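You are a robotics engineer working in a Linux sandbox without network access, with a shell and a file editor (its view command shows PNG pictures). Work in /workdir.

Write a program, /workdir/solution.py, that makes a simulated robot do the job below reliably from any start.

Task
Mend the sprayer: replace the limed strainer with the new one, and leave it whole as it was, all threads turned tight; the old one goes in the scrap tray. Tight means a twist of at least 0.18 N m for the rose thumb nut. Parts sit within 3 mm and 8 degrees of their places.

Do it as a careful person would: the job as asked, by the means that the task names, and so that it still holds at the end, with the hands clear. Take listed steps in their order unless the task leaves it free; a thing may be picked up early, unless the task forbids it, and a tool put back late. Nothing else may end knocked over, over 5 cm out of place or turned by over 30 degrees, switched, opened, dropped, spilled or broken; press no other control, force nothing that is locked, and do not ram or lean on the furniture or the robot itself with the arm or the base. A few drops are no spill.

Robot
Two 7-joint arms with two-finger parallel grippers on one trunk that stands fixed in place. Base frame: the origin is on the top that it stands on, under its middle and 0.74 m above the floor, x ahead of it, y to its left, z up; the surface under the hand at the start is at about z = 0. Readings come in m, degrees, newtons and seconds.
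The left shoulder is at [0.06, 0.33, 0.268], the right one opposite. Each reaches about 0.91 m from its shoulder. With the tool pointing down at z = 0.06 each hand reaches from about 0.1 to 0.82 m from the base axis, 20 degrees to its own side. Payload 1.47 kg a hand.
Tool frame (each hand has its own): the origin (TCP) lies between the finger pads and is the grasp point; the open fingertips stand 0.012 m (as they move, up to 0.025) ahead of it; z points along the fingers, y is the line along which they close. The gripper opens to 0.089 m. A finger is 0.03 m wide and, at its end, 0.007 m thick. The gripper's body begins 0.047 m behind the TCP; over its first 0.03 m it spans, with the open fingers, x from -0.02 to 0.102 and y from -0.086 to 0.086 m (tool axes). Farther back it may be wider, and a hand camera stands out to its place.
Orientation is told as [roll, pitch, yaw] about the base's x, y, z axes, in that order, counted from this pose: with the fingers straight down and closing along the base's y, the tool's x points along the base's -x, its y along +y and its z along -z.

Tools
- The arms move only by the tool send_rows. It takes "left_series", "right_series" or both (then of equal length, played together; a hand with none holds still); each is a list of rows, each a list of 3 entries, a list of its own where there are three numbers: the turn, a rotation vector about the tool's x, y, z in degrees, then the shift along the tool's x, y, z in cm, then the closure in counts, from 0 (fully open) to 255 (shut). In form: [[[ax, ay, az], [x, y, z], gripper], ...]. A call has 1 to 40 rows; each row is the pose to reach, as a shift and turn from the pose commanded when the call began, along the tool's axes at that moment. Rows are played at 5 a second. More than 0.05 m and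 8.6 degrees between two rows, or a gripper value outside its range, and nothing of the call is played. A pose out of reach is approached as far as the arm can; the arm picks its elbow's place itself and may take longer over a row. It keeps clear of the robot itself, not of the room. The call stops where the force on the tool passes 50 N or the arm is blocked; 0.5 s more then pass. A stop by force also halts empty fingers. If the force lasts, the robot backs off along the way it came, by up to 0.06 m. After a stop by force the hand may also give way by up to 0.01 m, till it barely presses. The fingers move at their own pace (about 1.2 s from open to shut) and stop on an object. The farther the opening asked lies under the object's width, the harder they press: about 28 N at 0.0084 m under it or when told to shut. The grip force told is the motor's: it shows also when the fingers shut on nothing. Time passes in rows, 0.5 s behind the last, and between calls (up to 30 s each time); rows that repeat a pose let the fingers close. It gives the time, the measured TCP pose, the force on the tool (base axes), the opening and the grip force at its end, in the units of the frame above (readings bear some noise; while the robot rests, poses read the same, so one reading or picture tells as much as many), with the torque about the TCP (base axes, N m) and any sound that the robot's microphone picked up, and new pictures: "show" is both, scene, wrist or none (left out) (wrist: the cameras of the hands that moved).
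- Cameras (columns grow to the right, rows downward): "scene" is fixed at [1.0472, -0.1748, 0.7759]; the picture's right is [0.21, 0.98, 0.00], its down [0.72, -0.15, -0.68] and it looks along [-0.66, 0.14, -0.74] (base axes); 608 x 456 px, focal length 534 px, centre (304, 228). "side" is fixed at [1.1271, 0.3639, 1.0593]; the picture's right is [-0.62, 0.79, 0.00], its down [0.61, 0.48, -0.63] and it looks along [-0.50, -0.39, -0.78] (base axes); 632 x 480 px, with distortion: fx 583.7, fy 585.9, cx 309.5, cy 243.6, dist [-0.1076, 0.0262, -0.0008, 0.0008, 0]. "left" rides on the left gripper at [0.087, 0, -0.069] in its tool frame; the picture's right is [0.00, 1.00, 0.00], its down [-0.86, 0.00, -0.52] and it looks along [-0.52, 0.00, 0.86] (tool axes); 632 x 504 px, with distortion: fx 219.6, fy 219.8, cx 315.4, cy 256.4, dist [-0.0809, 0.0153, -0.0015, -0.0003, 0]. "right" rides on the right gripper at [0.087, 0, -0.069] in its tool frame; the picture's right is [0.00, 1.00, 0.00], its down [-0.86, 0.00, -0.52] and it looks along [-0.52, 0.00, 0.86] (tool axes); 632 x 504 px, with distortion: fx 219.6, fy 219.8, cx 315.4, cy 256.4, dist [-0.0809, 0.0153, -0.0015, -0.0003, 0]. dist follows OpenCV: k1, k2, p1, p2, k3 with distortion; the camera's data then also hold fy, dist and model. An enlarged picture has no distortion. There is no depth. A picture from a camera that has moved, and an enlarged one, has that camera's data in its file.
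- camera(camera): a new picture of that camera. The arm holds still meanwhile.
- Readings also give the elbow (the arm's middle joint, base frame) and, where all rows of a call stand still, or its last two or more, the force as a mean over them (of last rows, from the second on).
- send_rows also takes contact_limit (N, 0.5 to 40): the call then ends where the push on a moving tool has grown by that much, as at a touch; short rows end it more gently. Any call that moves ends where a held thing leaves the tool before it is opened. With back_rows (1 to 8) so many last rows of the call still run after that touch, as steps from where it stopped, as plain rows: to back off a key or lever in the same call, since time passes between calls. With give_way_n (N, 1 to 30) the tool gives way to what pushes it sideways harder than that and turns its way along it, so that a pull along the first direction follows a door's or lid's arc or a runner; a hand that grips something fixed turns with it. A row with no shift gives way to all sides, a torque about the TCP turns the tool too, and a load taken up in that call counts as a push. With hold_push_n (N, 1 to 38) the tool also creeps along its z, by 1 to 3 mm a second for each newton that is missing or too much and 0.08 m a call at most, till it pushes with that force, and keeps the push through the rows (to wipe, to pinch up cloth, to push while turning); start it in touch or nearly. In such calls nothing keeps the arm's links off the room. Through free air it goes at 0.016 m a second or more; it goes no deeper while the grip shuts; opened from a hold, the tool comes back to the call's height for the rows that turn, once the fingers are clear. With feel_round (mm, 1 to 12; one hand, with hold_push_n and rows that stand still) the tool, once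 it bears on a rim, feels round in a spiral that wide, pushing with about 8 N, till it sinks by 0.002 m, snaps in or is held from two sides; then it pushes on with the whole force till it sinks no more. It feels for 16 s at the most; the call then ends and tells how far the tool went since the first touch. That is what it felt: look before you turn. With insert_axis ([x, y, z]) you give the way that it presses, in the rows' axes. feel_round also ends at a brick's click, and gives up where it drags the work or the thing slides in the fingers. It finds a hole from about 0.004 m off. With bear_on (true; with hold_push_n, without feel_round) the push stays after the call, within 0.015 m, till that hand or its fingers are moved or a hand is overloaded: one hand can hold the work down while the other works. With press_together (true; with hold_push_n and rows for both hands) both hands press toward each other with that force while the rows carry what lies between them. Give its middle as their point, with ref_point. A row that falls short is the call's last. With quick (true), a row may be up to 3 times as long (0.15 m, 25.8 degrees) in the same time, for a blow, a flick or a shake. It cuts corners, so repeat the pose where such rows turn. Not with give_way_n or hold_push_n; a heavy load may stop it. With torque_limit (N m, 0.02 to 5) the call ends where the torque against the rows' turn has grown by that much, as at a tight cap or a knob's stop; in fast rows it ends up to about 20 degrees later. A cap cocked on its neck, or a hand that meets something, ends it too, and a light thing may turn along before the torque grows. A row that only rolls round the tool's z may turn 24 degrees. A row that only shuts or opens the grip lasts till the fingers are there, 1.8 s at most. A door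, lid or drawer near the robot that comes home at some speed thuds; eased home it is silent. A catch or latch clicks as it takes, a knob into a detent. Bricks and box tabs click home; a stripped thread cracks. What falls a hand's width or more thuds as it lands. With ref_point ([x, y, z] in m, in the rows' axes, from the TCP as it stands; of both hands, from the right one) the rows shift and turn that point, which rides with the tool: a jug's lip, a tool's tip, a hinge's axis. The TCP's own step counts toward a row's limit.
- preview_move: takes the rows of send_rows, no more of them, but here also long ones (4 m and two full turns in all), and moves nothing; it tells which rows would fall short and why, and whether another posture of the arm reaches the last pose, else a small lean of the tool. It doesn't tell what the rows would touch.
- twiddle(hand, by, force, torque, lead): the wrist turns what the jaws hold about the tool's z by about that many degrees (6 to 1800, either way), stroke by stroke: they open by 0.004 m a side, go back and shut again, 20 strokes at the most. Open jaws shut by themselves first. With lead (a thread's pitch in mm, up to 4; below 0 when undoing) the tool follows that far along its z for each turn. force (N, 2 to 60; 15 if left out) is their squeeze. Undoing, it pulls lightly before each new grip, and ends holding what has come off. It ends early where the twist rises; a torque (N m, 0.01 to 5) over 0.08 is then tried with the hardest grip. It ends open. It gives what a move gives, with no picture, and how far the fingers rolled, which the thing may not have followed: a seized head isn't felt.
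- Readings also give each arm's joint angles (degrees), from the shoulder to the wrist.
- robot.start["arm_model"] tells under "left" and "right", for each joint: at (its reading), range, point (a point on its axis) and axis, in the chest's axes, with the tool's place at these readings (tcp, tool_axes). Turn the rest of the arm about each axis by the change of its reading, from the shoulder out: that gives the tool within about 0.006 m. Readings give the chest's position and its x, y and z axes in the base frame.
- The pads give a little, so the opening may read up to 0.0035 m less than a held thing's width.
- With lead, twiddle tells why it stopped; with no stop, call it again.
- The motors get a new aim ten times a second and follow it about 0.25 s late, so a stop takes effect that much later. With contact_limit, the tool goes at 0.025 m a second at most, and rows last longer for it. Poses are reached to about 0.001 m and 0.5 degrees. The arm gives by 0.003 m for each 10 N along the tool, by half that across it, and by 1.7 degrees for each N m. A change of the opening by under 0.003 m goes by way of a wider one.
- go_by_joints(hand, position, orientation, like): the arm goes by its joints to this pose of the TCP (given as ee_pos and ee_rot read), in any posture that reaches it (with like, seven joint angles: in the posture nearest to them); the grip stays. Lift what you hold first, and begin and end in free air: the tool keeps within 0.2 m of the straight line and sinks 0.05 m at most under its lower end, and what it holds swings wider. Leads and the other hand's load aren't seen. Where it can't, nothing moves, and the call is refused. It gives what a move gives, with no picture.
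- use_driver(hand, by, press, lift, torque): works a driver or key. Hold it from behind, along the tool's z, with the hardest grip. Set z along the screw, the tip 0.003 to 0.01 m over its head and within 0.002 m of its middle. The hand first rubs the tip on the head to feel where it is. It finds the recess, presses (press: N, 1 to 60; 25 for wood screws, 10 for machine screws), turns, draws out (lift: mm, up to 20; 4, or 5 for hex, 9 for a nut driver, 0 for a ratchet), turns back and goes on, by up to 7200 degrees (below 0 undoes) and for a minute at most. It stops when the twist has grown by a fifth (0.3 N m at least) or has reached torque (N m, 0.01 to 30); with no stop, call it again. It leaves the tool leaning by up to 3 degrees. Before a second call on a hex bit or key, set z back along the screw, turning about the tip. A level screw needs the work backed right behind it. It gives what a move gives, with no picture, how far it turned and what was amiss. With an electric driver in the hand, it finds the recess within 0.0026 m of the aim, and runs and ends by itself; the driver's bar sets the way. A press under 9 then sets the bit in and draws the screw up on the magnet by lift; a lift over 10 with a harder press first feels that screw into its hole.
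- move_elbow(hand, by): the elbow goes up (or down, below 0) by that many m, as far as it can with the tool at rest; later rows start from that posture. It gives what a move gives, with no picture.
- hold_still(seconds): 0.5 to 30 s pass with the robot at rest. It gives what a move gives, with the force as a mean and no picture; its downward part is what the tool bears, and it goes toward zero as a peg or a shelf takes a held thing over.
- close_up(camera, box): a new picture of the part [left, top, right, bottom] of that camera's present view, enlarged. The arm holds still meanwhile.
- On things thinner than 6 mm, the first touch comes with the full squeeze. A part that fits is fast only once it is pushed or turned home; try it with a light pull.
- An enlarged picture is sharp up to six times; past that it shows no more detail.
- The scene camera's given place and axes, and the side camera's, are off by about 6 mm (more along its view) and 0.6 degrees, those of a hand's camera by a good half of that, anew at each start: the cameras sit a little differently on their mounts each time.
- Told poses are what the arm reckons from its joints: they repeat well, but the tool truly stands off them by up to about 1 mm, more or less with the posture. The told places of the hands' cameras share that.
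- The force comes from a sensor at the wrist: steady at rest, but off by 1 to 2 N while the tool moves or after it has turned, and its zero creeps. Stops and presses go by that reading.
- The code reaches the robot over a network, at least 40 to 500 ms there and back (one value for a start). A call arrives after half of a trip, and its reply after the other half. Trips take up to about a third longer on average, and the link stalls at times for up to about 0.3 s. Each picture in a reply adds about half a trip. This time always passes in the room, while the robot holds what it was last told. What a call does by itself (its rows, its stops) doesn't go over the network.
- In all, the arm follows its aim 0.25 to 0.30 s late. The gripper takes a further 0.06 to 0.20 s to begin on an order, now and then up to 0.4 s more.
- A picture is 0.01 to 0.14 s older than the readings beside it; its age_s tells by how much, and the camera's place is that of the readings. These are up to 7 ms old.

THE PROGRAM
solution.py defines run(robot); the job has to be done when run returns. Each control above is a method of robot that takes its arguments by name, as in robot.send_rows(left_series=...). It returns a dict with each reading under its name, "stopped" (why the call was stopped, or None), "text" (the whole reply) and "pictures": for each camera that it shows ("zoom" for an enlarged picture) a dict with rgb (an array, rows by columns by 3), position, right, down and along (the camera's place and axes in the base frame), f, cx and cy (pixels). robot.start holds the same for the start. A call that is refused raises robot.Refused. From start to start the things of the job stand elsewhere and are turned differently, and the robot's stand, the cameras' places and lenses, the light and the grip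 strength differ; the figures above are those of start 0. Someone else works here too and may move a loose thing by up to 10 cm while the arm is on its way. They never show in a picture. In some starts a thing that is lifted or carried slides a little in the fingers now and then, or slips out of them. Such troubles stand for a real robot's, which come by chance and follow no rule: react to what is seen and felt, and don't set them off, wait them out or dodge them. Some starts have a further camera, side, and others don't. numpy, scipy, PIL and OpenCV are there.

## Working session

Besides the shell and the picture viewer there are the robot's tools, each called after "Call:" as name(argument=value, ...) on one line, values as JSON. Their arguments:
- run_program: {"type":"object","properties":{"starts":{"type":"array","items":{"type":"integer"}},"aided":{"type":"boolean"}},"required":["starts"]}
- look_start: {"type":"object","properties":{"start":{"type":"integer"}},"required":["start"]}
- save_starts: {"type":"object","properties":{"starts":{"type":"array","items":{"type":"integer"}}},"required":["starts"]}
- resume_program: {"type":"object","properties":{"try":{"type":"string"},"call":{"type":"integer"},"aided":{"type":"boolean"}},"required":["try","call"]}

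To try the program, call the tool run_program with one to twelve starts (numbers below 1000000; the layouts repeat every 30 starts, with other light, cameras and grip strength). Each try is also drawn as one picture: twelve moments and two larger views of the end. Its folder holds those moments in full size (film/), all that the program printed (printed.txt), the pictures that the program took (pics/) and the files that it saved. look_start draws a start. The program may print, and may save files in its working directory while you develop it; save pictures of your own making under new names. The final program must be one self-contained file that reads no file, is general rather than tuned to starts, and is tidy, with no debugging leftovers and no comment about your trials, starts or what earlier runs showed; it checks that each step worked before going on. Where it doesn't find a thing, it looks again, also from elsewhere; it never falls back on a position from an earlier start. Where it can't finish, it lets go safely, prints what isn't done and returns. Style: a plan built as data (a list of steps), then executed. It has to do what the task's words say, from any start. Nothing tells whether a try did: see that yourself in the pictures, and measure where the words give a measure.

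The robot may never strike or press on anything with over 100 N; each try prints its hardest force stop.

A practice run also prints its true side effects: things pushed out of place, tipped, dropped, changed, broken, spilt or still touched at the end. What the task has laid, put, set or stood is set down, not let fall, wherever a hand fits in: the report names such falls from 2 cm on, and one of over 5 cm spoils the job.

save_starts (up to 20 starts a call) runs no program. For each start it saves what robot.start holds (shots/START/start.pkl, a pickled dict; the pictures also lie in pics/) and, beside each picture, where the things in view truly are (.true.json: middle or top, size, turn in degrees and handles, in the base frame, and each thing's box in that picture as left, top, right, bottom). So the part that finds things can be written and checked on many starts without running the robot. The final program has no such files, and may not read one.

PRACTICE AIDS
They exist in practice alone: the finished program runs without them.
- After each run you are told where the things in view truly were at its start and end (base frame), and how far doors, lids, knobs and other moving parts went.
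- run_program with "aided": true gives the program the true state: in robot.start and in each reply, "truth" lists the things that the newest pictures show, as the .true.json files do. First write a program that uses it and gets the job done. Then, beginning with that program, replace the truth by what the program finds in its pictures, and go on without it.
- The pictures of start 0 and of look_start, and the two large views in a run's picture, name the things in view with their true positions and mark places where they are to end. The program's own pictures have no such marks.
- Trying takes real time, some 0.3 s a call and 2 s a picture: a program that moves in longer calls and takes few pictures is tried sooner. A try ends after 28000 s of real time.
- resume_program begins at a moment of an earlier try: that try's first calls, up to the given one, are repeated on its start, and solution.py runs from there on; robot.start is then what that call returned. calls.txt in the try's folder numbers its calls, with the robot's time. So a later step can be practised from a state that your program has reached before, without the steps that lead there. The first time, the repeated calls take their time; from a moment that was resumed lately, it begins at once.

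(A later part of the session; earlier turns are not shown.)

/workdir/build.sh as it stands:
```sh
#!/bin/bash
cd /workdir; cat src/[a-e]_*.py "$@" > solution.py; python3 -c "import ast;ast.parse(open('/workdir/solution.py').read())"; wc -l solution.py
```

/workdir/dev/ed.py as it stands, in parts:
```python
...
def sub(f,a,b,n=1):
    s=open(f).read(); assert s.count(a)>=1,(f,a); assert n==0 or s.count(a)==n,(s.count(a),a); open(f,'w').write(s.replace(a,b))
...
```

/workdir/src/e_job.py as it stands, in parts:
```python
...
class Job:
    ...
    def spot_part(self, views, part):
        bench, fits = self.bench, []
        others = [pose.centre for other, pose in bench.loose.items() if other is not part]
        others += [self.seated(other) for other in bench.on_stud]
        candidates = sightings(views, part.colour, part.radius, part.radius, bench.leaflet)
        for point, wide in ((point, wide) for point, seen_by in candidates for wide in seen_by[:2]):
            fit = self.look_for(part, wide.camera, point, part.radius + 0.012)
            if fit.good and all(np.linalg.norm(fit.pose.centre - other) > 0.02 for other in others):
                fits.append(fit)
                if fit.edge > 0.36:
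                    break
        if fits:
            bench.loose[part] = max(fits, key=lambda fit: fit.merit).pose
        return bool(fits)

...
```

```bash
cd /workdir && cat src/d_arm.py src/c_bench.py
```

```text
# ------------------------------------------------------------------- the arms

FULL_OPENING = 0.0897
PAD_WIDTH = 0.03
UPPER_ARM, FOREARM = 0.2977, 0.3512
ROLL_LIMIT = 135.0


class Slipped(Setback):
    """The part that was held has left the fingers."""


class OutOfReach(Setback):
    """No way was found to where the hand has to go."""


class Tool(NamedTuple):
    """A pose of the tool: its TCP, and its axes as columns."""
    position: np.ndarray
    axes: np.ndarray

    def outward(self, point):
        return self.position + self.axes @ point

    def inward(self, point):
        return self.axes.T @ (point - self.position)

    def shifted(self, shift):
        return Tool(self.position + shift, self.axes)

    def backed_off(self, distance):
        return self.shifted(-distance * self.axes[:, 2])


class Load(NamedTuple):
    """A part in the fingers, with its pose in the tool's frame."""
    part: Part
    pose: Pose

    def lowest(self, axes):
        """How far under the part's centre it, or else a fingertip, would touch a floor."""
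        corners = grid([-PAD_WIDTH / 2, PAD_WIDTH / 2], [0.0], [fingertip(2 * self.part.radius)])
        return max(self.part.below(axes[2] @ self.pose.axis), *(self.pose.centre - corners) @ axes[2])


def tool_axes(yaw, tilt=0.0):
    """Fingers down with the camera on the side of yaw, then leant so that the camera rises."""
    out, sine, cosine = heading(yaw), np.sin(np.radians(tilt)), np.cos(np.radians(tilt))
    return np.column_stack([cosine * out + sine * UP, np.cross(out, UP), sine * out - cosine * UP])


def fingertip(opening):
    """How far the fingertips stand ahead of the TCP."""
    return float(np.interp(opening, (0, 0.024, 0.04, 0.059, 0.075, 0.089),
                           (0.0243, 0.025, 0.024, 0.0212, 0.017, 0.012)))


def finger_balls(opening):
    """Balls (x, y, z, radius) in the tool's frame that cover the fingers."""
    half, tip = opening / 2, fingertip(opening)
    finger = [(x, half + y, tip - back, radius) for x in (-0.011, 0, 0.011)
              for y, back, radius in ((0.004, 0.005, 0.005), (0.006, 0.018, 0.007), (0.009, 0.035, 0.008))]
    return np.array([(x, side * y, z, radius) for x, y, z, radius in finger for side in (-1, 1)])


def hand_balls(opening):
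    """The same for the knuckles, the gripper's body, its camera and the wrist."""
    half = opening / 2
    paired = [(0, half + 0.018, -0.035, 0.014), (0, half + 0.03, -0.058, 0.014),
              (0, 0.032, -0.068, 0.024), (0, 0.018, -0.105, 0.036), (0.089, 0.008, -0.075, 0.02)]
    single = [(0, 0, -0.068, 0.024), (-0.044, 0, -0.093, 0.02), (-0.044, 0, -0.113, 0.02),
              (0.06, 0, -0.105, 0.015), *((0, 0, z, 0.048) for z in (-0.15, -0.19, -0.23, -0.27))]
    return np.array(single + [(x, side * y, z, radius) for x, y, z, radius in paired for side in (-1, 1)])


class Arm:
    """One arm: its readings, its moves, and what it needs to keep clear of the bench."""

    def __init__(self, robot, side, bench):
        self.robot, self.side, self.bench = robot, side, bench
        self.shoulder = SHOULDERS[side]
        self.reading = robot.start
        self.aim = self.tool            # the pose that is commanded
        self.opening = FULL_OPENING     # the opening that is commanded
        self.load = None
        self.settled = True

    # readings

    @property
    def tool(self):
        turn = Rotation.from_euler("xyz", self.reading[f"{self.side}_ee_rot"], degrees=True)
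        return Tool(np.array(self.reading[f"{self.side}_ee_pos"]), turn.as_matrix() @ tool_axes(180.0))

    @property
    def width(self):
        return self.reading[f"{self.side}_width"]

    @property
    def twist(self):
        """The torque on the tool about the vertical."""
        return self.reading[f"{self.side}_moment"][2]

    def grips(self, part):
        return abs(self.width - 2 * part.radius) < 0.0045

    def check_load(self):
        if self.load and not self.grips(self.load.part):
            raise Slipped(f"the {self.load.part.name} left the fingers")

    def settle(self):
        """Lets the arm come to rest after a move and reads it anew."""
        if not self.settled:
            self.reading, self.settled = self.robot.hold_still(seconds=0.6), True
            self.check_load()

    # the arm's shape

    def bearing(self, point):
        return float(np.degrees(np.arctan2(point[1] - self.shoulder[1], point[0] - self.shoulder[0])))

    def stance(self, tool, roll_near=0.0):
        """A pose as the shoulder sees it: distance, bearing, height, two leans and roll."""
        bearing, lean = self.bearing(tool.position), swing(-UP, tool.axes[:, 2])
        camera_side = rotation(-lean) @ tool.axes[:, 0]
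        roll = np.degrees(np.arctan2(camera_side[1], camera_side[0])) - bearing
        return np.array([flat_distance(tool.position, self.shoulder), bearing, tool.position[2],
                         *(rotation(-UP * bearing) @ lean)[:2], roll_near + wrap(roll - roll_near)])

    def tool_at(self, stance):
        distance, bearing, height, lean_x, lean_y, roll = stance
        return Tool(at_height(self.shoulder + distance * heading(bearing), height),
                    rotation(UP * bearing) @ rotation([lean_x, lean_y, 0]) @ tool_axes(roll))

    @property
    def present_stance(self):
        last_joint = self.reading[f"{self.side}_joint angles"][6]
        return self.stance(self.aim, last_joint if self.side == "left" else -last_joint)

    def assess(self, tools, opening, skip=None, fingers=True, loaded=False):
        """For each pose: the least gap to anything, and how far the wrist is from the shoulder."""
        positions, axes = (np.array(column) for column in zip(*tools))
        out, pointing = unit((positions - self.shoulder) * [1, 1, 0]), axes[:, :, 2]
        wrist = positions - 0.247 * pointing - 0.076 * unit(np.cross(pointing, np.cross(out, pointing)))
        span = np.linalg.norm(wrist - self.shoulder, axis=1, keepdims=True)
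        line = (wrist - self.shoulder) / span
        along = (UPPER_ARM ** 2 - FOREARM ** 2 + span ** 2) / (2 * span)
        rise = np.sqrt(np.maximum(UPPER_ARM ** 2 - along ** 2, 0))
        elbow = self.shoulder + along * line + rise * unit(np.cross(line, np.cross(UP, out)))
        forearm = wrist[:, None] + np.linspace(0, 1, 8)[:, None] * (elbow - wrist)[:, None]
        housing = elbow[:, None] + np.array([[-0.085], [0.03]]) * np.cross(UP, out)[:, None]
        gaps = [self.bench.distance(np.hstack([forearm, housing]), skip) - 0.055, forearm[..., 2] - 0.065]

        def spots(balls):
            return positions[:, None] + balls[:, :3] @ axes.transpose(0, 2, 1)

        balls = hand_balls(opening)
        gaps.append(spots(balls)[..., 2] - balls[:, 3] + 0.006)
        if fingers:
            balls = np.vstack([balls, finger_balls(opening)])
        if loaded:
            part, pose = self.load
            balls = np.vstack([balls, [*pose.centre, np.hypot(part.radius, part.foot)]])
        gaps.append(self.bench.distance(spots(balls), skip) - balls[:, 3])
        ahead = np.sum((wrist - self.shoulder) * out, 1) > 0.06
        return np.hstack(gaps).min(1), np.where(ahead, span[:, 0], 0.0)

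    def strain(self, tools, opening, skip=None, fingers=True):
        """How awkward each pose is; infinite where it is blocked or out of reach."""
        gaps, spans = self.assess(tools, opening, skip, fingers)
        rolls = np.array([self.stance(tool)[5] for tool in tools])
        cost = (50 * np.maximum(0.025 - gaps, 0) + 25 * np.maximum(spans - 0.625, 0)
                + 15 * np.maximum(0.18 - spans, 0) + np.abs(rolls - self.present_stance[5]) / 400)
        possible = (gaps > 0.003) & (spans > 0.142) & (spans < 0.642) & (np.abs(rolls) < ROLL_LIMIT + 20)
        return np.where(possible, cost, np.inf)

    # rows

    def rows(self, tools):
        closure = int(np.clip(round(255 * (1 - self.opening / FULL_OPENING)), 0, 255))
        return [[rotation_vector(self.aim.axes.T @ tool.axes).round(4).tolist(),
                 (100 * self.aim.inward(tool.position)).round(4).tolist(), closure] for tool in tools]

    def reaches(self, tools):
        thinned = tools[::-1][::len(tools) // 40 + 1][::-1]
        try:
            reply = self.robot.preview_move(**{f"{self.side}_series": self.rows(thinned)})
        except self.robot.Refused:
            return False
        return "every row is in reach" in reply["text"]

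    def play(self, tools, **limits):
        """Plays up to 40 poses. Tells whether one of the limits ended the move."""
        self.reading = self.robot.send_rows(**{f"{self.side}_series": self.rows(tools)}, **limits)
        self.settled = False
        stopped, short = self.reading["stopped"], "out of reach" in self.reading["text"]
        if stopped and "on the row's line" in stopped:
            way = unit(tools[-1].position - self.aim.position)
            self.aim = tools[-1].shifted(way * np.dot(self.tool.position - tools[-1].position, way))
        elif stopped or short or "hold_push_n" in limits:
            self.aim = self.tool
        else:
            self.aim = tools[-1]
        self.check_load()
        if short:
            raise Setback("the arm fell short of a pose")
        if stopped and not limits:
            raise Setback(stopped)
        return bool(stopped)

    def follow(self, tools):
        """Moves through free air, and corrects the record of the commanded pose by the readings."""
        for first in range(0, len(tools), 40):
            self.play(tools[first:first + 40])
        turn = rotation_vector(self.tool.axes @ self.aim.axes.T)
        self.aim = Tool(0.7 * self.aim.position + 0.3 * self.tool.position, rotation(0.3 * turn) @ self.aim.axes)

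    # simple moves

    def line(self, goal, step=0.02, start=None):
        start = start or self.aim
        shift, turn = goal.position - start.position, rotation_vector(goal.axes @ start.axes.T)
        count = int(max(np.linalg.norm(shift) / step, np.linalg.norm(turn) / 7)) + 1
        return [Tool(start.position + shift * share, rotation(turn * share) @ start.axes)
                for share in np.arange(1, count + 1) / count]

    def glide(self, goal):
        self.follow(self.line(goal))

    def feel(self, shift, force, speed):
        """Shifts the tool till it meets that force. Tells whether it did."""
        tools = self.line(self.aim.shifted(shift), speed / 5)
        return any(self.play(tools[first:first + 40], contact_limit=force) for first in range(0, len(tools), 40))

    def set_opening(self, opening):
        self.opening = opening
        self.play([self.aim])

    def release(self, opening):
        self.load = None
        self.set_opening(opening)

    def roll(self, angle, opening, rise=0.0, step=23.0, **limits):
        """Sets the fingers, then turns about the tool's axis, counter-clockwise seen from above."""
        count = int(np.ceil(max(abs(angle), 1) / step))
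        shares = np.arange(0 if opening != self.opening else 1, count + 1) / count
        self.opening = opening
        return self.play([Tool(self.aim.backed_off(rise * share).position,
                               self.aim.axes @ rotation(-UP * angle * share)) for share in shares], **limits)

    # longer ways

    def raised(self, stance, height, distance):
        """A stance at least this high and this far out, drawn in as far as the arm's length asks."""
        if stance[2] >= height and stance[0] >= distance:
            return stance
        lifted = np.tile(stance, (25, 1))
        lifted[:, 0], lifted[:, 2] = max(stance[0], distance) - 0.01 * np.arange(25), max(stance[2], height)
        _, spans = self.assess([self.tool_at(row) for row in lifted], self.width)
        return lifted[np.argmax(spans < 0.638)]

    def ways(self, goal):
        """Clear ways to a pose, round the shoulder and over what is between; the lowest first."""
        start, end = self.present_stance, self.stance(goal)
        opening = self.width if self.load else max(self.width, self.opening)
        heights = [0.0] + [z for z in np.arange(0.08, 0.39, 0.03) if z > min(start[2], end[2])]
        for distance, height in product((0.0, 0.42), heights):
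            corners = [start, *(self.raised(stance, height, distance) for stance in (start, end)), end]
            stances = [start]
            for a, b in zip(corners, corners[1:]):
                change = b - a
                length = np.linalg.norm([change[0], np.radians(change[1]) * max(a[0], b[0]), change[2]])
                turn = abs(change[1] + change[5]) + np.hypot(*change[3:5])
                turn += abs(change[5]) * np.radians(max(np.hypot(*a[3:5]), np.hypot(*b[3:5])))
                count = int(np.ceil(max(length / 0.035, turn / 8)))
                stances += [a + change * (k + 1) / count for k in range(count)]
            tools = [self.tool_at(stance) for stance in stances]
            halfway = [self.tool_at((a + b) / 2) for a, b in zip(stances, stances[1:])]
            gaps, spans = self.assess([tools[0], goal] + tools + halfway, opening, loaded=bool(self.load))
            ends = np.array([tool.position for tool in (tools[0], goal)])
            away = np.linalg.norm([tool.position - ends for tool in tools + halfway], axis=2)
            wanted = np.minimum(0.02, (gaps[:2] - 0.003 + 0.1 * np.maximum(away - 0.1, 0)).min(1))
            if np.all(gaps[2:] >= wanted) and spans.max() <= max(0.645, spans[0]):
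                yield tools[1:] or [goal]

    def raise_elbow(self):
        """Brings the elbow back up: rolling the hand swings it aside and winds up the shoulder."""
        if 15 < abs(self.reading[f"{self.side}_joint angles"][2]) < 95:
            self.reading, self.settled = self.robot.move_elbow(hand=self.side, by=0.3), False
            self.check_load()

    def travel(self, goal, then=None, opening=None):
        """Goes to a pose if it can, and if the pose then can be reached from there."""
        if opening and self.width > self.opening + 0.003:
            self.set_opening(opening)
        self.opening = opening or self.opening
        onward = self.line(then, start=goal) if then else []
        for _, way in zip(range(2), self.ways(goal)):
            if self.reaches(way + onward):
                self.follow(way)
                self.raise_elbow()
                return True
        return False

    def visit(self, distance, bearing, height, roll=None):
        """Takes the hand, pointing down, to a place in free air if it can."""
        roll = np.clip(self.present_stance[5], -ROLL_LIMIT, ROLL_LIMIT) if roll is None else roll
        goal = self.tool_at((distance, bearing, height, 0, 0, roll))
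        return np.isfinite(self.strain([goal], self.width)[0]) and self.travel(goal)

    def stretch(self):
        """Reaches out into free air, from where more ways are open."""
        bearing = self.present_stance[1]
        any(self.visit(0.5, bearing + aside, height, 0) for height in (0.18, 0.33) for aside in (0, -25, 25))

    def park(self):
        """Raises the hand out of the other arm's way, by a bow that keeps its elbow from going back."""
        distance, bearing, height = self.present_stance[:3]
        if height < 0.49:
            self.visit(max(distance, 0.44), bearing, 0.42)
            bearing = -15 * np.sign(self.shoulder[1])
            if not (self.visit(0.3, bearing, 0.6) or self.visit(0.37, bearing, 0.51)):
                raise Setback(f"the {self.side} arm cannot get out of the way")


# ------------------------------------------------------------------ the bench

WALL = 0.54     # from the stud to the wall that runs behind the sprayer's bolted-down jig
SHOULDERS = {"left": np.array([0.06, 0.33, 0.268]), "right": np.array([0.06, -0.33, 0.268])}


class Block(NamedTuple):
    """An obstacle that stands on the bench: a rectangle, widened by a margin."""
    place: Place
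    middle: tuple
    half: tuple
    margin: float
    top: float

    def beside(self, points):
        out = np.abs(seen_from(self.place, points)[..., :2] - self.middle) - self.half
        return np.linalg.norm(np.maximum(out, 0), axis=-1) + np.minimum(out.max(-1), 0) - self.margin

    def distance(self, points):
        beside, above = self.beside(points), points[..., 2] - self.top
        return np.hypot(np.maximum(beside, 0), np.maximum(above, 0)) + np.minimum(np.maximum(beside, above), 0)


def post(point, radius, top):
    return Block(Place(point[0], point[1], 0.0), (0, 0), (0, 0), radius, top)


ROBOT_BODY = [Block(Place(0, 0, 0), (-0.08, 0), (0.07, 0), 0.025, 1.0),
              Block(Place(0, 0, 0), (-0.025, 0), (0.05, 0), 0.042, 0.12),
              *(post(shoulder, 0.065, 0.2) for shoulder in SHOULDERS.values())]


@dataclass
class Bench:
    """What is known about where everything is."""
    stud: np.ndarray = None         # the point on the bench under the stud
    handle: float = None            # yaw of the sprayer's handle
    leaflet: Place = None
    tray: Place = None
    on_stud: list = field(default_factory=lambda: [OLD, ROSE, NUT])
    loose: dict = field(default_factory=dict)

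    def along_handle(self, middle, half, top):
        return Block(Place(*self.stud[:2], self.handle), middle, half, 0, top)

    def wall(self):
        """The wall behind the bench, which leaves room at least for the arms' own bases."""
        shoulders = seen_from(Place(*self.stud[:2], self.handle), list(SHOULDERS.values()))
        return self.along_handle((0, max(WALL, shoulders[:, 1].max() + 0.165) + 1), (3, 1), 3)

    def stack(self):
        """The sprayer's head and what is on its stud."""
        tops = [(0.03, OLD.seat)] + [(part.radius, part.seat + part.height) for part in self.on_stud]
        return [post(self.stud, *top) for top in tops]

    def floors(self):
        """The raised surfaces on which a part can rest."""
        found = self.stack()
        if self.handle is not None:
            found.append(self.along_handle((0.075, 0), (0.125, 0.06), PLATE_TOP))
        if self.tray is not None:
            found.append(Block(self.tray, (0, 0), TRAY_HALF, 0, TRAY_FLOOR))
        return found

    def floor(self, point, reach=0.0):
        """Height of the highest surface under a point, or within reach of it."""
        return max([block.top for block in self.floors() if block.beside(point) < reach and block.top < point[2]],
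                   default=0.0)

    def in_tray(self, point):
        return bool(np.all(np.abs(seen_from(self.tray, point)[:2]) < TRAY_HALF))

    def blocks(self, skip):
        found = list(ROBOT_BODY)
        if self.stud is not None:
            found.append(post(self.stud, STUD.radius, STUD_TOP))
            found += [block._replace(top=block.top - 0.003) for block in self.stack()]
        if self.handle is not None:
            found += [self.along_handle((0.115, -0.01), (0.095, 0.036), 0.075), self.wall()]
        if self.tray is not None:
            a, b = TRAY_HALF
            for sign in (-1, 1):
                found.append(Block(self.tray, (sign * (a - 0.002), 0), (0, b), 0.002, TRAY_TOP))
                found.append(Block(self.tray, (0, sign * (b - 0.002)), (a, 0), 0.002, TRAY_TOP))
        return found + [post(pose.centre, part.radius + 0.002, pose.centre[2] + part.radius)
                        for part, pose in self.loose.items() if part is not skip]

    def distance(self, points, skip=None):
        """From each point to the nearest thing that stands on the bench."""
        distances = [block.distance(points) for block in self.blocks(skip)]
        if self.leaflet is not None:
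            local = seen_from(self.leaflet, points)
            front = local @ unit(np.array([0, -LEAFLET_TOP, LEAFLET_LEAN]))
            back = (local - [0, LEAFLET_DEPTH, 0]) @ unit(np.array([0, LEAFLET_TOP, LEAFLET_DEPTH - LEAFLET_LEAN]))
            section = np.max([front, back, local[..., 2] - LEAFLET_TOP], 0)
            end = np.abs(local[..., 0]) - LEAFLET_WIDTH / 2
            distances.append(np.where(end > 0, np.hypot(end, np.maximum(section, 0)), section) - 0.01)
        return np.min(distances, 0)
```

```bash
cd /workdir && cat src/b_vision.py; cat dev/dbg.py
```

```text
# --------------------------------------------------------------------- seeing

def ramp(values, start, width):
    return np.clip((values - start) / width + 0.5, 0, 1)


def blurred(image, sigma):
    return cv2.GaussianBlur(image, (0, 0), max(float(sigma), 0.3))


def white_balance(rgb):
    """Channel gains that make the grey things in a picture neutral."""
    image = rgb.astype(np.float32) / 255
    _, saturation, value = cv2.split(cv2.cvtColor(image, cv2.COLOR_RGB2HSV))
    greys = image[(saturation < 0.25) & (value > 0.2) & (value < 0.95)]
    if len(greys) < 1000:
        return np.ones(3, np.float32)
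    return 1 / np.median(greys / greys.mean(1, keepdims=True), 0)


class View:
    """A picture with its camera. mount corrects the camera's told place and axes."""

    def __init__(self, camera, picture, gains, mount):
        told = np.array([picture["right"], picture["down"], picture["along"]], float).T
        self.camera = camera
        self.origin = picture["position"] + told @ mount[:3]
        self.axes = told @ rotation(mount[3:])
        self.focal = np.array([picture["f"], picture.get("fy", picture["f"])])
        self.middle = np.array([picture["cx"], picture["cy"]]) - 0.5
        self.distortion = picture.get("dist", np.zeros(5))
        self.image = picture["rgb"].astype(np.float32) * (gains / 255).astype(np.float32)
        self.size = np.array(self.image.shape[1::-1])
        self._tints, self._edges = {}, {}

    def project(self, points):
        x, y, z = np.moveaxis((points - self.origin) @ self.axes, -1, 0)
        x, y = x / np.maximum(z, 1e-3), y / np.maximum(z, 1e-3)
        k1, k2, p1, p2, _ = self.distortion
        r2 = x * x + y * y
        if k1 or k2:
            gain = 1 + r2 * (k1 + k2 * r2)
            x, y = (x * gain + 2 * p1 * x * y + p2 * (r2 + 2 * x * x),
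                    y * gain + 2 * p2 * x * y + p1 * (r2 + 2 * y * y))
        pixels = np.stack([x, y], -1) * self.focal + self.middle
        return np.where(((z > 0.01) & (r2 < 5))[..., None], pixels, -1000.0)

    def scale(self, point):
        """Pixels per metre at a point."""
        return self.focal[0] / np.linalg.norm(point - self.origin)

    def onto_height(self, point, z):
        """Slides a point along its line of sight to a known height."""
        ray = point - self.origin
        return self.origin + ray * (z - self.origin[2]) / ray[2]

    @cached_property
    def unhidden(self):
        """Zero where the robot's mast stands in the picture, else one."""
        mask = np.ones(self.image.shape[:2], np.float32)
        for *centre, radius in MAST_BALLS:
            cv2.circle(mask, self.project(centre).astype(int).tolist(), int(radius * self.scale(centre)), 0, -1)
        return mask

    @cached_property
    def hsv(self):
        return cv2.split(cv2.cvtColor(blurred(self.image, 0.8), cv2.COLOR_RGB2HSV))

    def tint(self, colour):
        """For each pixel, how much it has that colour, from 0 to 1."""
        if colour not in self._tints:
            hue, saturation, value = self.hsv
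            low, high, pale, deep = COLOURS[colour]
            off = np.abs(wrap(hue - (low + high) / 2))
            self._tints[colour] = (ramp(off, (high - low) / 2, -6) * ramp(saturation, pale, 0.1)
                                   * ramp(saturation, deep, -0.1) * ramp(value, 0.09, 0.06))
        return self._tints[colour]

    @cached_property
    def _edge_field(self):
        """Edge strength, evened out locally, times (cos, sin) of twice the normal's angle."""
        logs = np.log(blurred(self.image, 1.3) + 0.08)
        grey = logs.mean(2, keepdims=True)
        layers = np.concatenate([grey, 1.5 * (logs - grey)], 2)
        dx, dy = (cv2.Sobel(layers, cv2.CV_32F, *order) / 8 for order in ((1, 0), (0, 1)))
        xx, yy, xy = (dx * dx).sum(2), (dy * dy).sum(2), (dx * dy).sum(2)
        strength = np.sqrt(xx + yy) + 1e-6
        grain = 0.005 + 2.5 * np.median(strength)
        peak = cv2.dilate(strength, np.ones((7, 7), np.uint8))
        weight = 1 / (peak ** 2 + grain ** 2)
        return np.stack([(xx - yy) * weight, 2 * xy * weight], -1).astype(np.float32)

    def edges(self, sigma):
        """The edge field, spread over about sigma pixels."""
        sigma = max(1, round(sigma))
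        if sigma not in self._edges:
            self._edges[sigma] = blurred(self._edge_field, sigma) * float(np.hypot(1, sigma / 1.5))
        return self._edges[sigma]


def sample(image, pixels):
    """Bilinear values of an image at an array of pixels; zero outside it."""
    flat = pixels.reshape(-1, 2).astype(np.float32)
    padded = np.concatenate([flat, np.zeros((-len(flat) % 512, 2), np.float32)])
    values = cv2.remap(image, padded.reshape(-1, 512, 2), None, cv2.INTER_LINEAR)
    return values.reshape(len(padded), -1)[:len(flat)].reshape(pixels.shape[:-1] + image.shape[2:])


@cache
def outline(part):
    """A part's edges and its coloured skin: points, tangents and the normals of the adjoining faces.

    They are given about its waist, with x toward the camera and z on its axis.
    """
    def arc(radius, depth, angles, slopes=(0, 0), fan=1.0):
        angles, slopes = np.asarray(angles, float), np.radians(slopes) * np.sign(part.waist - depth)
        normals = np.cos(slopes)[:, None] * heading(fan * angles)[:, None] + np.outer(np.sin(slopes), UP)
        return radius * heading(angles) + (part.waist - depth) * UP, heading(angles + 90), normals

    depths, rims = np.linspace(part.bands[0], part.bands[-1], 12)[1:-1], (part.bands[0], part.bands[-1])
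    edges = [arc(radius, depth, range(0, 360, 18), (90, 90)) for radius, depth in part.rings]
    edges += [arc(part.radius, depth, range(0, 360, 10), (0, 45 * (depth in rims)))
              for depth in part.bands if part is not STUD]
    edges += [arc(part.radius, depth, (-84, 84), fan=0.0) for depth in depths]
    skin = [arc(part.radius, depth, spread(60, 20)) for depth in depths[::3]]
    skin += [arc(radius - 0.0025, depth, range(0, 360, 15), (90, 90)) for radius, depth in part.rings
             if radius > 0.6 * part.radius and (part is not ROSE or depth > 0)]
    return [[np.concatenate(column) for column in zip(*arcs)] for arcs in (edges, skin)]


def match(view, part, poses, slack):
    """How well the edges and the colour agree with poses (rows of centre and axis)."""
    centres, axes = poses[:, :3], unit(poses[:, 3:])
    sight = view.origin - centres
    across = unit(np.cross(axes, sight) + 1e-9)
    frames = np.stack([np.cross(across, axes), across, axes], 1)
    eye = np.sum(frames * sight[:, None], 2)

    def pixels(points):
        return view.project(centres[:, None] + points @ frames)

    def visible_mean(values, points, normals, if_hidden):
        facing = np.max([eye @ face.T - np.sum(points * face, 1) for face in normals.swapaxes(0, 1)], 0)
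        weights = ramp(facing / np.linalg.norm(eye, axis=1, keepdims=True), 0.12, 0.12)
        return ((weights * values).sum(1) + 2 * if_hidden) / (weights.sum(1) + 2)

    (points, tangents, normals), (skin, _, skin_normals) = outline(part)
    places = pixels(points)
    u, v = np.moveaxis(unit(pixels(points + 1e-4 * tangents) - places), -1, 0)
    found = sample(view.edges(slack * view.scale(np.round(centres.mean(0), 2))), places)
    along = np.tanh(found[..., 0] * (v * v - u * u) - found[..., 1] * 2 * u * v)
    return (visible_mean(along, points, normals, 0.0),
            visible_mean(sample(view.tint(part.colour), pixels(skin)), skin, skin_normals, 0.5))


class Fit(NamedTuple):
    pose: Pose
    edge: float
    colour: float

    @property
    def good(self):
        return self.edge > 0.25 and self.colour > 0.15

    @property
    def sure(self):
        return self.good and self.edge > 0.42

    @property
    def merit(self):
        return self.edge + 0.3 * min(self.colour, 0.3)


def refine(view, part, pose, shifts, turns):
    """Fits a part's outline near a pose, free along shifts and about turns (None: any lean)."""
    if turns is None:
        turns = np.linalg.svd(pose.axis[None])[2][1:]
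    shifts, turns = np.reshape(shifts, (-1, 3)), np.reshape(turns, (-1, 3))
    top = pose.centre + part.waist * pose.axis

    def poses(values):
        axes = unit(pose.axis + np.cross(values[:, len(shifts):] @ turns, pose.axis))
        return np.hstack([top + values[:, :len(shifts)] @ shifts - part.waist * axes, axes])

    values = np.zeros(len(shifts) + len(turns))
    for slack, step in ((0.0008, 0.001), (0.0003, 0.0004), (0.00012, 0.0002)):
        steps = [step] * len(shifts) + [step / part.radius] * len(turns)
        values, _ = climb(lambda v: match(view, part, poses(v), slack)[0], values, steps, 1)
    found = poses(values[None])
    edge, colour = match(view, part, found, 0.0002)
    return Fit(Pose(found[0, :3], found[0, 3:]), float(edge[0]), float(colour[0]))


def fit_part(view, part, guesses, shifts=LEVEL, turns=()):
    """The best fit that the most promising of many guessed poses lead to."""
    edge, colour = in_batches(lambda poses: match(view, part, poses, 0.001), guesses)
    # Glare can bleach a top face, so one of the rankings asks for little colour.
    starts = {k for enough in (1, 0.2) for k in np.argsort(-edge - 0.5 * np.minimum(colour, enough))[:3]}
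    fits = [refine(view, part, Pose(*np.split(guesses[k], 2)), shifts, turns) for k in starts]
    return max(fits, key=lambda fit: fit.merit)


def guesses_round(centre, axis, reach, step=0.002):
    """Poses on a level grid round a centre."""
    centres = centre + grid(spread(reach, step), spread(reach, step), [0.0])
    return np.hstack([centres, np.broadcast_to(axis, centres.shape)])


def fit_upright(view, part, centre, reach):
    """Fits a part that stands upright at a known height."""
    return fit_part(view, part, guesses_round(centre, UP, reach, min(0.002, reach / 4)))


def fit_resting(view, part, near, reach, floor):
    """Fits a loose part near a point, whether it stands, lies, leans or is upside down."""
    def guesses(leans, yaw_step):
        axes = [tool_axes(yaw, 180 - lean)[:, 2] for lean in leans for yaw in np.arange(0.0, 360, yaw_step)]
        return np.vstack([guesses_round(view.onto_height(near, floor + part.below(axis[2])), axis, reach, reach / 8)
                          for axis in axes])

    fits = [fit_upright(view, part, view.onto_height(near, floor + part.foot), reach)]
    if not fits[0].sure:
        fits.append(fit_part(view, part, guesses([90], 15), turns=UP))
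        if not part.two_way:
            fits.append(fit_part(view, part, guesses([180], 360)))
    best = max(fits, key=lambda fit: fit.merit)
    if best.sure:
        return best
    leans = (20, 45, 70) if part.two_way else (20, 45, 70, 115, 155)
    leaning = fit_part(view, part, guesses(leans, 30), [*LEVEL, 3 * unit(near - view.origin)], None)
    return leaning if leaning.merit > best.merit + 0.05 else best


def fit_held(view, part, expected, axes):
    """Fits a part between the pads of a tool with these axes, where it may have slid or swung."""
    x, y, z = axes.T
    sight = unit(expected.centre - view.origin)
    moves = grid(spread(0.012, 0.002), spread(0.016, 0.002), spread(48, 8))
    guesses = np.hstack([expected.centre + moves[:, :2] @ [x, z],
                         rotation(np.outer(moves[:, 2], y)) @ expected.axis])
    moved = fit_part(view, part, guesses, [np.cross(sight, y), y, 3 * sight], y)
    unmoved = refine(view, part, expected, [np.cross(expected.axis, y), y], ())
    near = np.linalg.norm(unmoved.pose.centre - expected.centre) < 0.002
    return unmoved if unmoved.edge > (0.85 if near else 1) * moved.edge else moved


def behind_leaflet(leaflet, origin, points):
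    """Which points the leaflet's sheet hides from a camera."""
    eye, ends = seen_from(leaflet, origin), seen_from(leaflet, points)
    normal = np.array([0, -LEAFLET_TOP, LEAFLET_LEAN])
    with np.errstate(divide="ignore", invalid="ignore"):
        share = (eye @ normal) / ((eye - ends) @ normal)
        hit = eye + (ends - eye) * share[..., None]
    return ((share > 0) & (share < 1.05) & (np.abs(hit[..., 0]) < LEAFLET_WIDTH / 2 + 0.015)
            & (hit[..., 2] > 0.02) & (hit[..., 2] < LEAFLET_TOP + 0.01))


def sightings(views, colour, radius, height, leaflet=None):
    """Places where blobs of a colour and size show: (point, views that show it), best first."""
    cell = 0.004
    xs, ys = np.arange(-0.35, 1.05, cell), np.arange(-0.9, 0.9, cell)
    points = grid(xs, ys, [height]).reshape(len(xs), len(ys), 3)
    answers = []
    for view in views:
        tint = sample(view.tint(colour), view.project(points))
        if leaflet is not None:
            tint[behind_leaflet(leaflet, view.origin, points)] = 0
        blob = blurred(tint, 0.7 * radius / cell) - 1.2 * blurred(tint, 2.2 * radius / cell)
        answers.append(blurred(cv2.dilate(np.clip(blob, 0, 1), np.ones((5, 5), np.uint8)), 2))
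    total, found = np.sum(answers, 0), []
    while len(found) < 5 and total.max() > 0.06:
        index = np.unravel_index(np.argmax(total), total.shape)
        order = np.argsort([-answer[index] for answer in answers])
        found.append((points[index], [views[k] for k in order if answers[k][index] > 0.03]))
        total[np.linalg.norm(points - points[index], axis=-1) < 0.04 + radius] = 0
    return found


def find_handle(views, axis):
    """The yaw at which the sprayer's black handle leaves its head."""
    yaws = np.arange(-180.0, 180.0, 2.0)
    places = grid([axis[0]], [axis[1]], yaws)
    spine = placed(places, grid(np.linspace(0.06, 0.17, 12), spread(0.008, 0.008), [0.056]))
    darkness = np.zeros(len(yaws))
    for view in views:
        value = view.hsv[2]
        dark = ramp(value / np.median(value), 0.45, -0.3) * ramp(view.hsv[1], 0.4, -0.1) * view.unhidden
        seen = sample(dark, view.project(spine)).mean(1)
        darkness += seen - 0.5 * (np.roll(seen, 12) + np.roll(seen, -12))
    return float(yaws[np.argmax(darkness)]), float(darkness.max())


def find_leaflet(views, near):
    """The middle of the leaflet's front edge, by its print, and how well that agrees."""
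    def scorer(shrink):
        ink = cv2.resize(LEAFLET_INK, None, fx=1 / shrink, fy=1 / shrink, interpolation=cv2.INTER_AREA)
        up, across = ((np.arange(n) + 0.5) / n for n in ink.shape)
        up, across = grid(1 - up, across - 0.5).T
        sheet = np.stack([across * LEAFLET_WIDTH, up * LEAFLET_LEAN, up * LEAFLET_TOP], 1)
        shades = [-np.log(0.1 + blurred(view.image.mean(2), 0.006 * shrink * view.scale(near)))
                  for view in views]

        def score(places):
            points, total = placed(places, sheet), np.zeros(len(places))
            normals = unit(LEAFLET_LEAN * UP + LEAFLET_TOP * heading(places[:, 2] - 90))
            for view, shade in zip(views, shades):
                rows = np.sum(unit(view.origin - points.mean(1)) * normals, 1) > 0.2
                if rows.any():
                    pixels = view.project(points[rows])
                    weights = sample(view.unhidden, pixels)
                    count = weights.sum(1, keepdims=True) + 1e-6
                    a, b = (weights * (v - (weights * v).sum(1, keepdims=True) / count)
                            for v in (sample(shade, pixels), ink.ravel()))
                    agreement = (a * b).sum(1) / np.sqrt(((a * a).sum(1) + 0.1) * (b * b).sum(1) + 1e-6)
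                    total[rows] += np.maximum(agreement, 0) ** 3 * weights.mean(1)
            return total
        return score

    places = grid(near[0] + spread(0.45, 0.025), near[1] + spread(0.45, 0.025), np.arange(0, 360, 10.0))
    coarse, fine = scorer(2), scorer(1)
    starts = [climb(coarse, start, (0.012, 0.012, 5), 1)[0] for start in best_of(coarse, places, 12)]
    place, value = max((climb(fine, start, (0.008, 0.008, 3), 2) for start in starts), key=lambda r: r[1])
    return Place(*place), value


def fit_tray(view, near):
    """The tray's place near a point, and how well its red outline on the grey bench agrees."""
    red = blurred(view.tint("red"), 0.0015 * view.scale(near))
    gaudy = ramp(view.hsv[1], 0.35, 0.1)

    def along_border(image, places, margin, z):
        a, b, t = TRAY_HALF[0] + margin, TRAY_HALF[1] + margin, spread(0.8, 0.2)
        border = np.concatenate([grid(a * t, [-b, b], [z]), grid([-a, a], b * t, [z])])
        return sample(image, view.project(placed(places, border)))

    def score(places):
        rim = along_border(red, places, -0.004, TRAY_TOP)
        outside = np.minimum(along_border(red, places, 0.005, TRAY_TOP), along_border(red, places, 0.005, 0))
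        return (rim - outside).mean(1) - np.maximum(along_border(gaudy, places, 0.04, 0).mean(1) - 0.3, 0)

    places = grid(near[0] + spread(0.06, 0.006), near[1] + spread(0.06, 0.006), np.arange(0, 180, 10.0))
    place, value = max((climb(score, start, (0.003, 0.003, 4), 2) for start in best_of(score, places, 4)),
                       key=lambda result: result[1])
    return Place(*place), value


def solve_mount(views, points, height):
    """How a hand camera sits off its told place, from views of one point at a known height.

    Gives the correction, the point and the largest disagreement that is left.
    """
    rows, sides = [np.diag([1 / 0.004] * 3 + [1 / 0.4] * 3 + [0, 0])], [np.zeros(8)]
    for view, point in zip(views, points):
        ray = unit(point - view.origin)
        weight = (np.eye(3) - 0.75 * np.outer(ray, ray)) / 0.0002
        turning = np.radians(np.cross(view.axes.T, point - view.origin).T)
        rows.append(weight @ np.hstack([view.axes, turning, -np.eye(3)[:, :2]]))
        sides.append(weight @ (height * UP - point))
    matrix, side = np.vstack(rows), np.concatenate(sides)
    answer = np.linalg.lstsq(matrix, side, rcond=None)[0]
    return answer[:6], at_height(answer[6:], height), 0.0002 * np.abs(matrix @ answer - side)[8:].max()


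class Eyes:
    """Takes pictures, and keeps what is known about each camera."""

    def __init__(self, robot, arms):
        self.robot, self.arms = robot, arms
        self.first = robot.start["pictures"]
        self.gains = {name: white_balance(picture["rgb"]) for name, picture in self.first.items()}
        self.mounts = {name: np.zeros(6) for name in self.first}
        self.first_tools = {side: arm.tool for side, arm in arms.items()}

    def shoot(self, camera, box=None):
        """A new picture. A hand's camera is placed by the readings of its settled arm."""
        arm = self.arms.get(camera)
        if arm:
            arm.settle()
        reply = self.robot.close_up(camera=camera, box=box) if box else self.robot.camera(camera=camera)
        picture = reply["pictures"]["zoom" if box else camera]
        if arm:
            on_tool = self.first_tools[camera].inward(self.first[camera]["position"])
            picture = dict(picture, position=arm.tool.outward(on_tool))
        return picture

    def view(self, camera, picture):
        return View(camera, picture, self.gains[camera], self.mounts[camera])

    def first_views(self):
        return [self.view(camera, picture) for camera, picture in self.first.items()]

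    def look(self, camera):
        return self.view(camera, self.shoot(camera))

    def zoom(self, camera, point, reach):
        """An enlarged picture that shows about that far round a point."""
        wide = self.view(camera, self.first[camera])
        if camera in self.arms:
            point = self.first_tools[camera].outward(self.arms[camera].tool.inward(point))
        sight = unit(point - wide.origin)
        across = unit(np.cross(sight, wide.axes[:, 1]))
        ring = reach * heading(np.arange(0, 360, 45))[:, :2] @ [across, np.cross(sight, across)]
        pixels = wide.project(point + ring)
        low = np.clip(pixels.min(0), 0, wide.size - 24)
        high = np.clip(pixels.max(0), low + 24, wide.size)
        return self.view(camera, self.shoot(camera, [*low.tolist(), *high.tolist()]))


# ---- development wrapper (not part of the final program)
import time as _time, pickle as _pickle, functools as _ft, re as _re, os as _os
np.set_printoptions(precision=4, suppress=True, linewidth=200)
_S={'n':0,'truth':{},'t':0,'pic':None}
def _log(*a):
    with open('log.txt','a') as f: print(f"[{_S['n']} {_S['t']}]",*a,file=f)
def _short(l):
    l=_re.sub(r'stopped in row (\d+) \(\w+ hand\): the force on the tool changed by as much as was asked.*',r'STOP\1',l)
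    return _re.sub(r'stopped in row (\d+) \(\w+ hand\): the torque grew by the amount asked.*',r'TORQ\1',l)
class _Proxy:
    def __init__(s,r): s._r=r; s.start=r.start; s.Refused=r.Refused; s.h='right'
    def __getattr__(s,name):
        f=getattr(s._r,name)
        def call(**kw):
            try: rep=f(**kw)
            except Exception as e:
                _log('REFUSED',name,e); raise
            _S['n']+=1; _S['t']=rep.get('time',_S['t'])
            if name in('send_rows','hold_still','go_by_joints','move_elbow'):
                if name=='send_rows': s.h='left' if 'left_series' in kw else 'right'
                if 'hand' in kw: s.h=kw['hand']
                h=s.h
                for l in rep['text'].split('\n'):
                    if _re.search('leant|thud|crack|struck|bump',l): _print('!!',_S['n'],l)
                extra=[_short(l) for l in rep['text'].split('\n') if not l.startswith(('left_','right_','left joints allow','right joints allow','chest','time','hardest','stops so'))]
                _log(' ',h[0],len(kw[h+'_series']) if name=='send_rows' else name[:4],*[f'{k[:7]}={v}' for k,v in kw.items() if 'series' not in k and k not in('insert_axis','seconds')],rep[h+'_ee_pos'],rep[h+'_ee_rot'],'F',rep[h+'_force'],'Mz',rep[h+'_moment'][2],'w',rep[h+'_width'],rep[h+'_finger_force'],'q',[round(q) for q in rep[h+'_joint angles']],*extra)
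            elif name=='preview_move' and 'every row' not in rep['text']: _log('  preview',rep['text'][-200:])
            elif name in('camera','close_up') and _re.search('thud|sound|click|crack',rep['text']): _log('  pic text',rep['text'])
            if rep.get('truth'):
                tr={t['name']:(t['centre'],t.get('tilt'),t.get('yaw')) for t in rep['truth'] if 'centre' in t}
                ch={k:v for k,v in tr.items() if _S['truth'].get(k)!=v}
                if ch: _log('     TRUTH',ch)
                _S['truth'].update(tr)
            return {k:v for k,v in rep.items() if k!='truth'}
        return call
def _fmt(x):
    if isinstance(x,Part): return x.name
    if isinstance(x,Fit): return f"Fit({x.pose.centre} {x.pose.axis.round(2)} e={x.edge:.2f} c={x.colour:.2f})"
    if isinstance(x,View): return x.camera
    if isinstance(x,(bool,np.bool_,float,int,str,type(None))): return str(round(x,4) if isinstance(x,float) else x)
    if isinstance(x,np.ndarray) and x.size<8: return str(x)
    if isinstance(x,tuple) and not isinstance(x,Tool): return '('+' '.join(_fmt(v) for v in x)+')'
    return ''
_vinit=View.__init__
def _vi(self,camera,picture,gains,mount):
    _vinit(self,camera,picture,gains,mount); self._src=(camera,picture,gains,np.array(mount))
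View.__init__=_vi
def _plain(v):
    if isinstance(v,View):
        c,p,g,m=v._src; return ('view',c,dict(p,rgb=cv2.imencode('.png',p['rgb'])[1]),g,m)
    if isinstance(v,Part): return ('part',v.name)
    if isinstance(v,Pose): return ('pose',*v)
    return v
_depth=[0]
def _wrap(f,name):
    @_ft.wraps(f)
    def g(*a,**k):
        top=name in _FITS and not _depth[0]
        if name in _FITS: _depth[0]+=1
        t=_time.process_time()
        try: r=f(*a,**k)
        finally:
            if name in _FITS: _depth[0]-=1
        if top:
            with open('cases.pkl','ab') as fh: _pickle.dump(dict(n=_S['n'],f=name,args=[_plain(v) for v in a],truth=dict(_S['truth'])),fh)
        if top or name not in _FITS:
            _log(name,*[_fmt(v) for v in a if isinstance(v,(Part,View))],'->',_fmt(r),(_fmt(a[0].arm.load.pose) if name=='inspect_load' else _fmt(a[0].bench.stud) if name in('gauge','is_on_stud') else a[0].arm.side if name=='choose_arm' else _fmt(a[0].bench.tray) if name=='spot_tray' else ''),f'{_time.process_time()-t:.1f}s')
        return r
    return g
_FITS=('fit_part','fit_upright','fit_resting','fit_held','refine')
for _n in _FITS+('find_leaflet','find_handle','solve_mount'): globals()[_n]=_wrap(globals()[_n],_n)
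for _n in ('choose_arm','hover_for','inspect_load','is_on_stud','slide_on','nut_height','tray_tilt','tray_has_moved','spot_tray'):
    if hasattr(Job,_n): setattr(Job,_n,_wrap(getattr(Job,_n),_n))
_print=print
def print(*a,**k):
    if 'file' not in k: _log('###',*a)
    if 'file' in k or not str(a[0]).startswith('Done'): _print(*a,**k)
_carry=carry_out
def carry_out(step,job,troubles):
    r=_carry(step,job,troubles)
    with open('state.txt','a') as f:
        b=job.bench; L=lambda v:None if v is None else np.asarray(v).tolist()
        _print(repr(dict(n=_S['n'],what=step.what,side=job.arm.side,stud=L(b.stud),handle=b.handle,leaflet=L(b.leaflet),tray=L(b.tray),on=[p.name for p in b.on_stud],loose={p.name:L(v) for p,v in b.loose.items()},mount=L(job.eyes.mounts[job.arm.side]),rolls=L(job.rolls),opening=job.arm.opening,gains={k:L(v) for k,v in job.eyes.gains.items()})),file=f)
    return r
_run=run
def run(robot):
    t=_time.process_time()
    _run(_Proxy(robot))
    print('cpu',round(_time.process_time()-t))
```

```bash
cd /workdir && cat dev/ed.py && python3 - <<'E'
exec(open('dev/ed.py').read())
sub(J,'''            if fit.good and all(np.linalg.norm(fit.pose.centre - other) > 0.02 for other in others):
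''','''            apart = all(np.linalg.norm(fit.pose.centre - other) > 0.02 for other in others)
            if apart and fit.good and fit.edge > 0.29:
''')
E
./build.sh dev/dbg.py
```

```text
H,V,B,A,J=[f'/workdir/src/{n}.py' for n in ('a_head','b_vision','c_bench','d_arm','e_job')]
def sub(f,a,b,n=1):
    s=open(f).read(); assert s.count(a)>=1,(f,a); assert n==0 or s.count(a)==n,(s.count(a),a); open(f,'w').write(s.replace(a,b))
def cut(f,a,z,b):
    """replace from a up to (not including) z"""
    s=open(f).read(); i=s.index(a); j=s.index(z,i+1) if z else len(s); open(f,'w').write(s[:i]+b+s[j:])
1874 solution.py
```

Call:
run_program(starts=[6,5,10,11,12,18], aided=true)

```text
start 6: the program ran to its end; ended at 247 s after 186 calls; force stops 0; side effects: none; picture: runs/013_start6/film.png
truly, at the start (base frame, m): new strainer middle [0.214, -0.248, 0.011], turned 89.0 degrees; spray rose middle [0.1, -0.15, 0.092], turned 0.0 degrees; rose thumb nut middle [0.1, -0.15, 0.116], turned 0.0 degrees; gun scrap top [0.189, 0.155, 0.004], turned 118.0 degrees
truly, at the end (base frame, m): new strainer middle [0.214, -0.248, 0.011], turned 89.0 degrees; spray rose middle [0.259, -0.03, 0.017], turned -22.0 degrees; rose thumb nut middle [0.28, -0.15, 0.008], turned -133.0 degrees; limed strainer middle [0.1, -0.15, 0.092], turned 0.0 degrees; gun scrap top [0.189, 0.155, 0.004], turned 118.0 degrees; scrap tray middle [0.189, 0.155, 0.014], turned 118.0 degrees
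Setback while trying to lift the rose off and lay it aside: the rose did not come down on its place.
Setback while trying to lift the rose off and lay it aside: the rose did not come down on its place.
Setback while trying to lift the rose off and lay it aside: the rose did not come down on its place.
Setback while trying to lift the rose off and lay it aside: the rose did not come down on its place.
Setback while trying to lift the rose off and lay it aside: the rose did not come down on its place.
Not done: lift the rose off and lay it aside; put the limed strainer in the scrap tray; put the new strainer on the stud; put the rose back; put the thumb nut back; run the thumb nut down its thread; turn the thumb nut tight.
cpu 21

start 5: the program ran to its end; ended at 446 s after 269 calls; force stops 0; side effects: none; picture: runs/013_start5/film.png
truly, at the start (base frame, m): new strainer middle [0.582, 0.218, 0.011], turned 144.0 degrees; spray rose middle [0.6, 0.05, 0.092], turned 90.0 degrees; rose thumb nut middle [0.6, 0.05, 0.116], turned 90.0 degrees; gun scrap top [0.291, 0.178, 0.004], turned 167.0 degrees; scrap tray middle [0.291, 0.178, 0.014], turned 167.0 degrees; leaflet middle [0.59, -0.191, 0.133], turned 160.0 degrees
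truly, at the end (base frame, m): spray rose middle [0.6, 0.049, 0.092], turned 90.0 degrees; rose thumb nut middle [0.6, 0.05, 0.116], turned -25.0 degrees; limed strainer middle [0.293, 0.182, 0.015], turned 62.0 degrees; gun scrap top [0.291, 0.178, 0.004], turned 167.0 degrees; leaflet middle [0.59, -0.191, 0.133], turned 160.0 degrees; scrap tray middle [0.291, 0.178, 0.014], turned 167.0 degrees
The thumb nut is down on the rose, turned to 0.28 N m.
cpu 21

start 10: the program ran to its end; ended at 415 s after 259 calls; force stops 0; side effects: none; picture: runs/013_start10/film.png
truly, at the start (base frame, m): new strainer middle [0.664, 0.224, 0.011], turned 55.0 degrees; spray rose middle [0.5, 0.05, 0.092], turned 90.0 degrees; rose thumb nut middle [0.5, 0.05, 0.116], turned 90.0 degrees; gun scrap top [0.183, 0.131, 0.004], turned -180.0 degrees; leaflet middle [0.574, -0.139, 0.133], turned -168.0 degrees; scrap tray middle [0.183, 0.131, 0.014], turned -180.0 degrees
truly, at the end (base frame, m): spray rose middle [0.5, 0.051, 0.092], turned 91.0 degrees; rose thumb nut middle [0.5, 0.05, 0.116], turned -25.0 degrees; limed strainer middle [0.183, 0.132, 0.015], turned 64.0 degrees; gun scrap top [0.183, 0.131, 0.004], turned -180.0 degrees; leaflet middle [0.574, -0.139, 0.133], turned -168.0 degrees
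The thumb nut is down on the rose, turned to 0.32 N m.
cpu 22

start 11: the program ran to its end; ended at 421 s after 262 calls; force stops 0; side effects: none; picture: runs/013_start11/film.png
truly, at the start (base frame, m): new strainer middle [0.706, 0.039, 0.011], turned -180.0 degrees; spray rose middle [0.6, 0.05, 0.092], turned 90.0 degrees; rose thumb nut middle [0.6, 0.05, 0.116], turned 90.0 degrees; gun scrap top [0.25, -0.049, 0.004], turned 150.0 degrees; scrap tray middle [0.25, -0.049, 0.014], turned 150.0 degrees; leaflet middle [0.636, -0.143, 0.133], turned 169.0 degrees
truly, at the end (base frame, m): new strainer middle [0.601, 0.05, 0.092], turned 180.0 degrees; spray rose middle [0.601, 0.05, 0.092], turned 91.0 degrees; rose thumb nut middle [0.6, 0.05, 0.116], turned -19.0 degrees; limed strainer middle [0.254, -0.051, 0.015], turned 32.0 degrees; gun scrap top [0.25, -0.049, 0.004], turned 150.0 degrees; leaflet middle [0.636, -0.143, 0.133], turned 169.0 degrees
The thumb nut is down on the rose, turned to 0.28 N m.
cpu 22

start 12: the program ran to its end; ended at 558 s after 275 calls; force stops 0; side effects: none; picture: runs/013_start12/film.png
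truly, at the start (base frame, m): new strainer middle [0.384, -0.021, 0.011], turned 175.0 degrees; spray rose middle [0.5, -0.05, 0.092], turned -90.0 degrees; rose thumb nut middle [0.5, -0.05, 0.116], turned -90.0 degrees; gun scrap top [0.727, -0.18, 0.004], turned 0.0 degrees; leaflet middle [0.649, 0.192, 0.133], turned -3.0 degrees
truly, at the end (base frame, m): new strainer middle [0.501, -0.05, 0.092], turned 146.0 degrees; spray rose middle [0.5, -0.05, 0.092], turned -90.0 degrees; rose thumb nut middle [0.5, -0.05, 0.116], turned 161.0 degrees; limed strainer middle [0.732, -0.171, 0.015], turned -176.0 degrees; gun scrap top [0.727, -0.18, 0.004], turned 0.0 degrees; leaflet middle [0.649, 0.192, 0.133], turned -3.0 degrees; scrap tray middle [0.727, -0.18, 0.014], turned 0.0 degrees
!! 78 heard: thud
Setback while trying to undo the thumb nut and lay it aside: the thumb nut left the fingers.
The thumb nut is down on the rose, turned to 0.29 N m.
cpu 20

start 18: the program ran to its end; ended at 432 s after 270 calls; force stops 0; side effects: none; picture: runs/013_start18/film.png
truly, at the start (base frame, m): new strainer middle [0.418, -0.181, 0.011], turned -39.0 degrees; spray rose middle [0.4, -0.05, 0.092], turned -90.0 degrees; rose thumb nut middle [0.4, -0.05, 0.116], turned -90.0 degrees; gun scrap top [0.718, -0.086, 0.004], turned 7.0 degrees; leaflet middle [0.406, 0.163, 0.133], turned 19.0 degrees
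truly, at the end (base frame, m): new strainer middle [0.401, -0.051, 0.092], turned -22.0 degrees; spray rose middle [0.4, -0.05, 0.092], turned -90.0 degrees; rose thumb nut middle [0.4, -0.05, 0.116], turned 159.0 degrees; limed strainer middle [0.717, -0.084, 0.015], turned -176.0 degrees; gun scrap top [0.718, -0.086, 0.004], turned 7.0 degrees; leaflet middle [0.406, 0.163, 0.133], turned 19.0 degrees
The thumb nut is down on the rose, turned to 0.32 N m.
cpu 20
```

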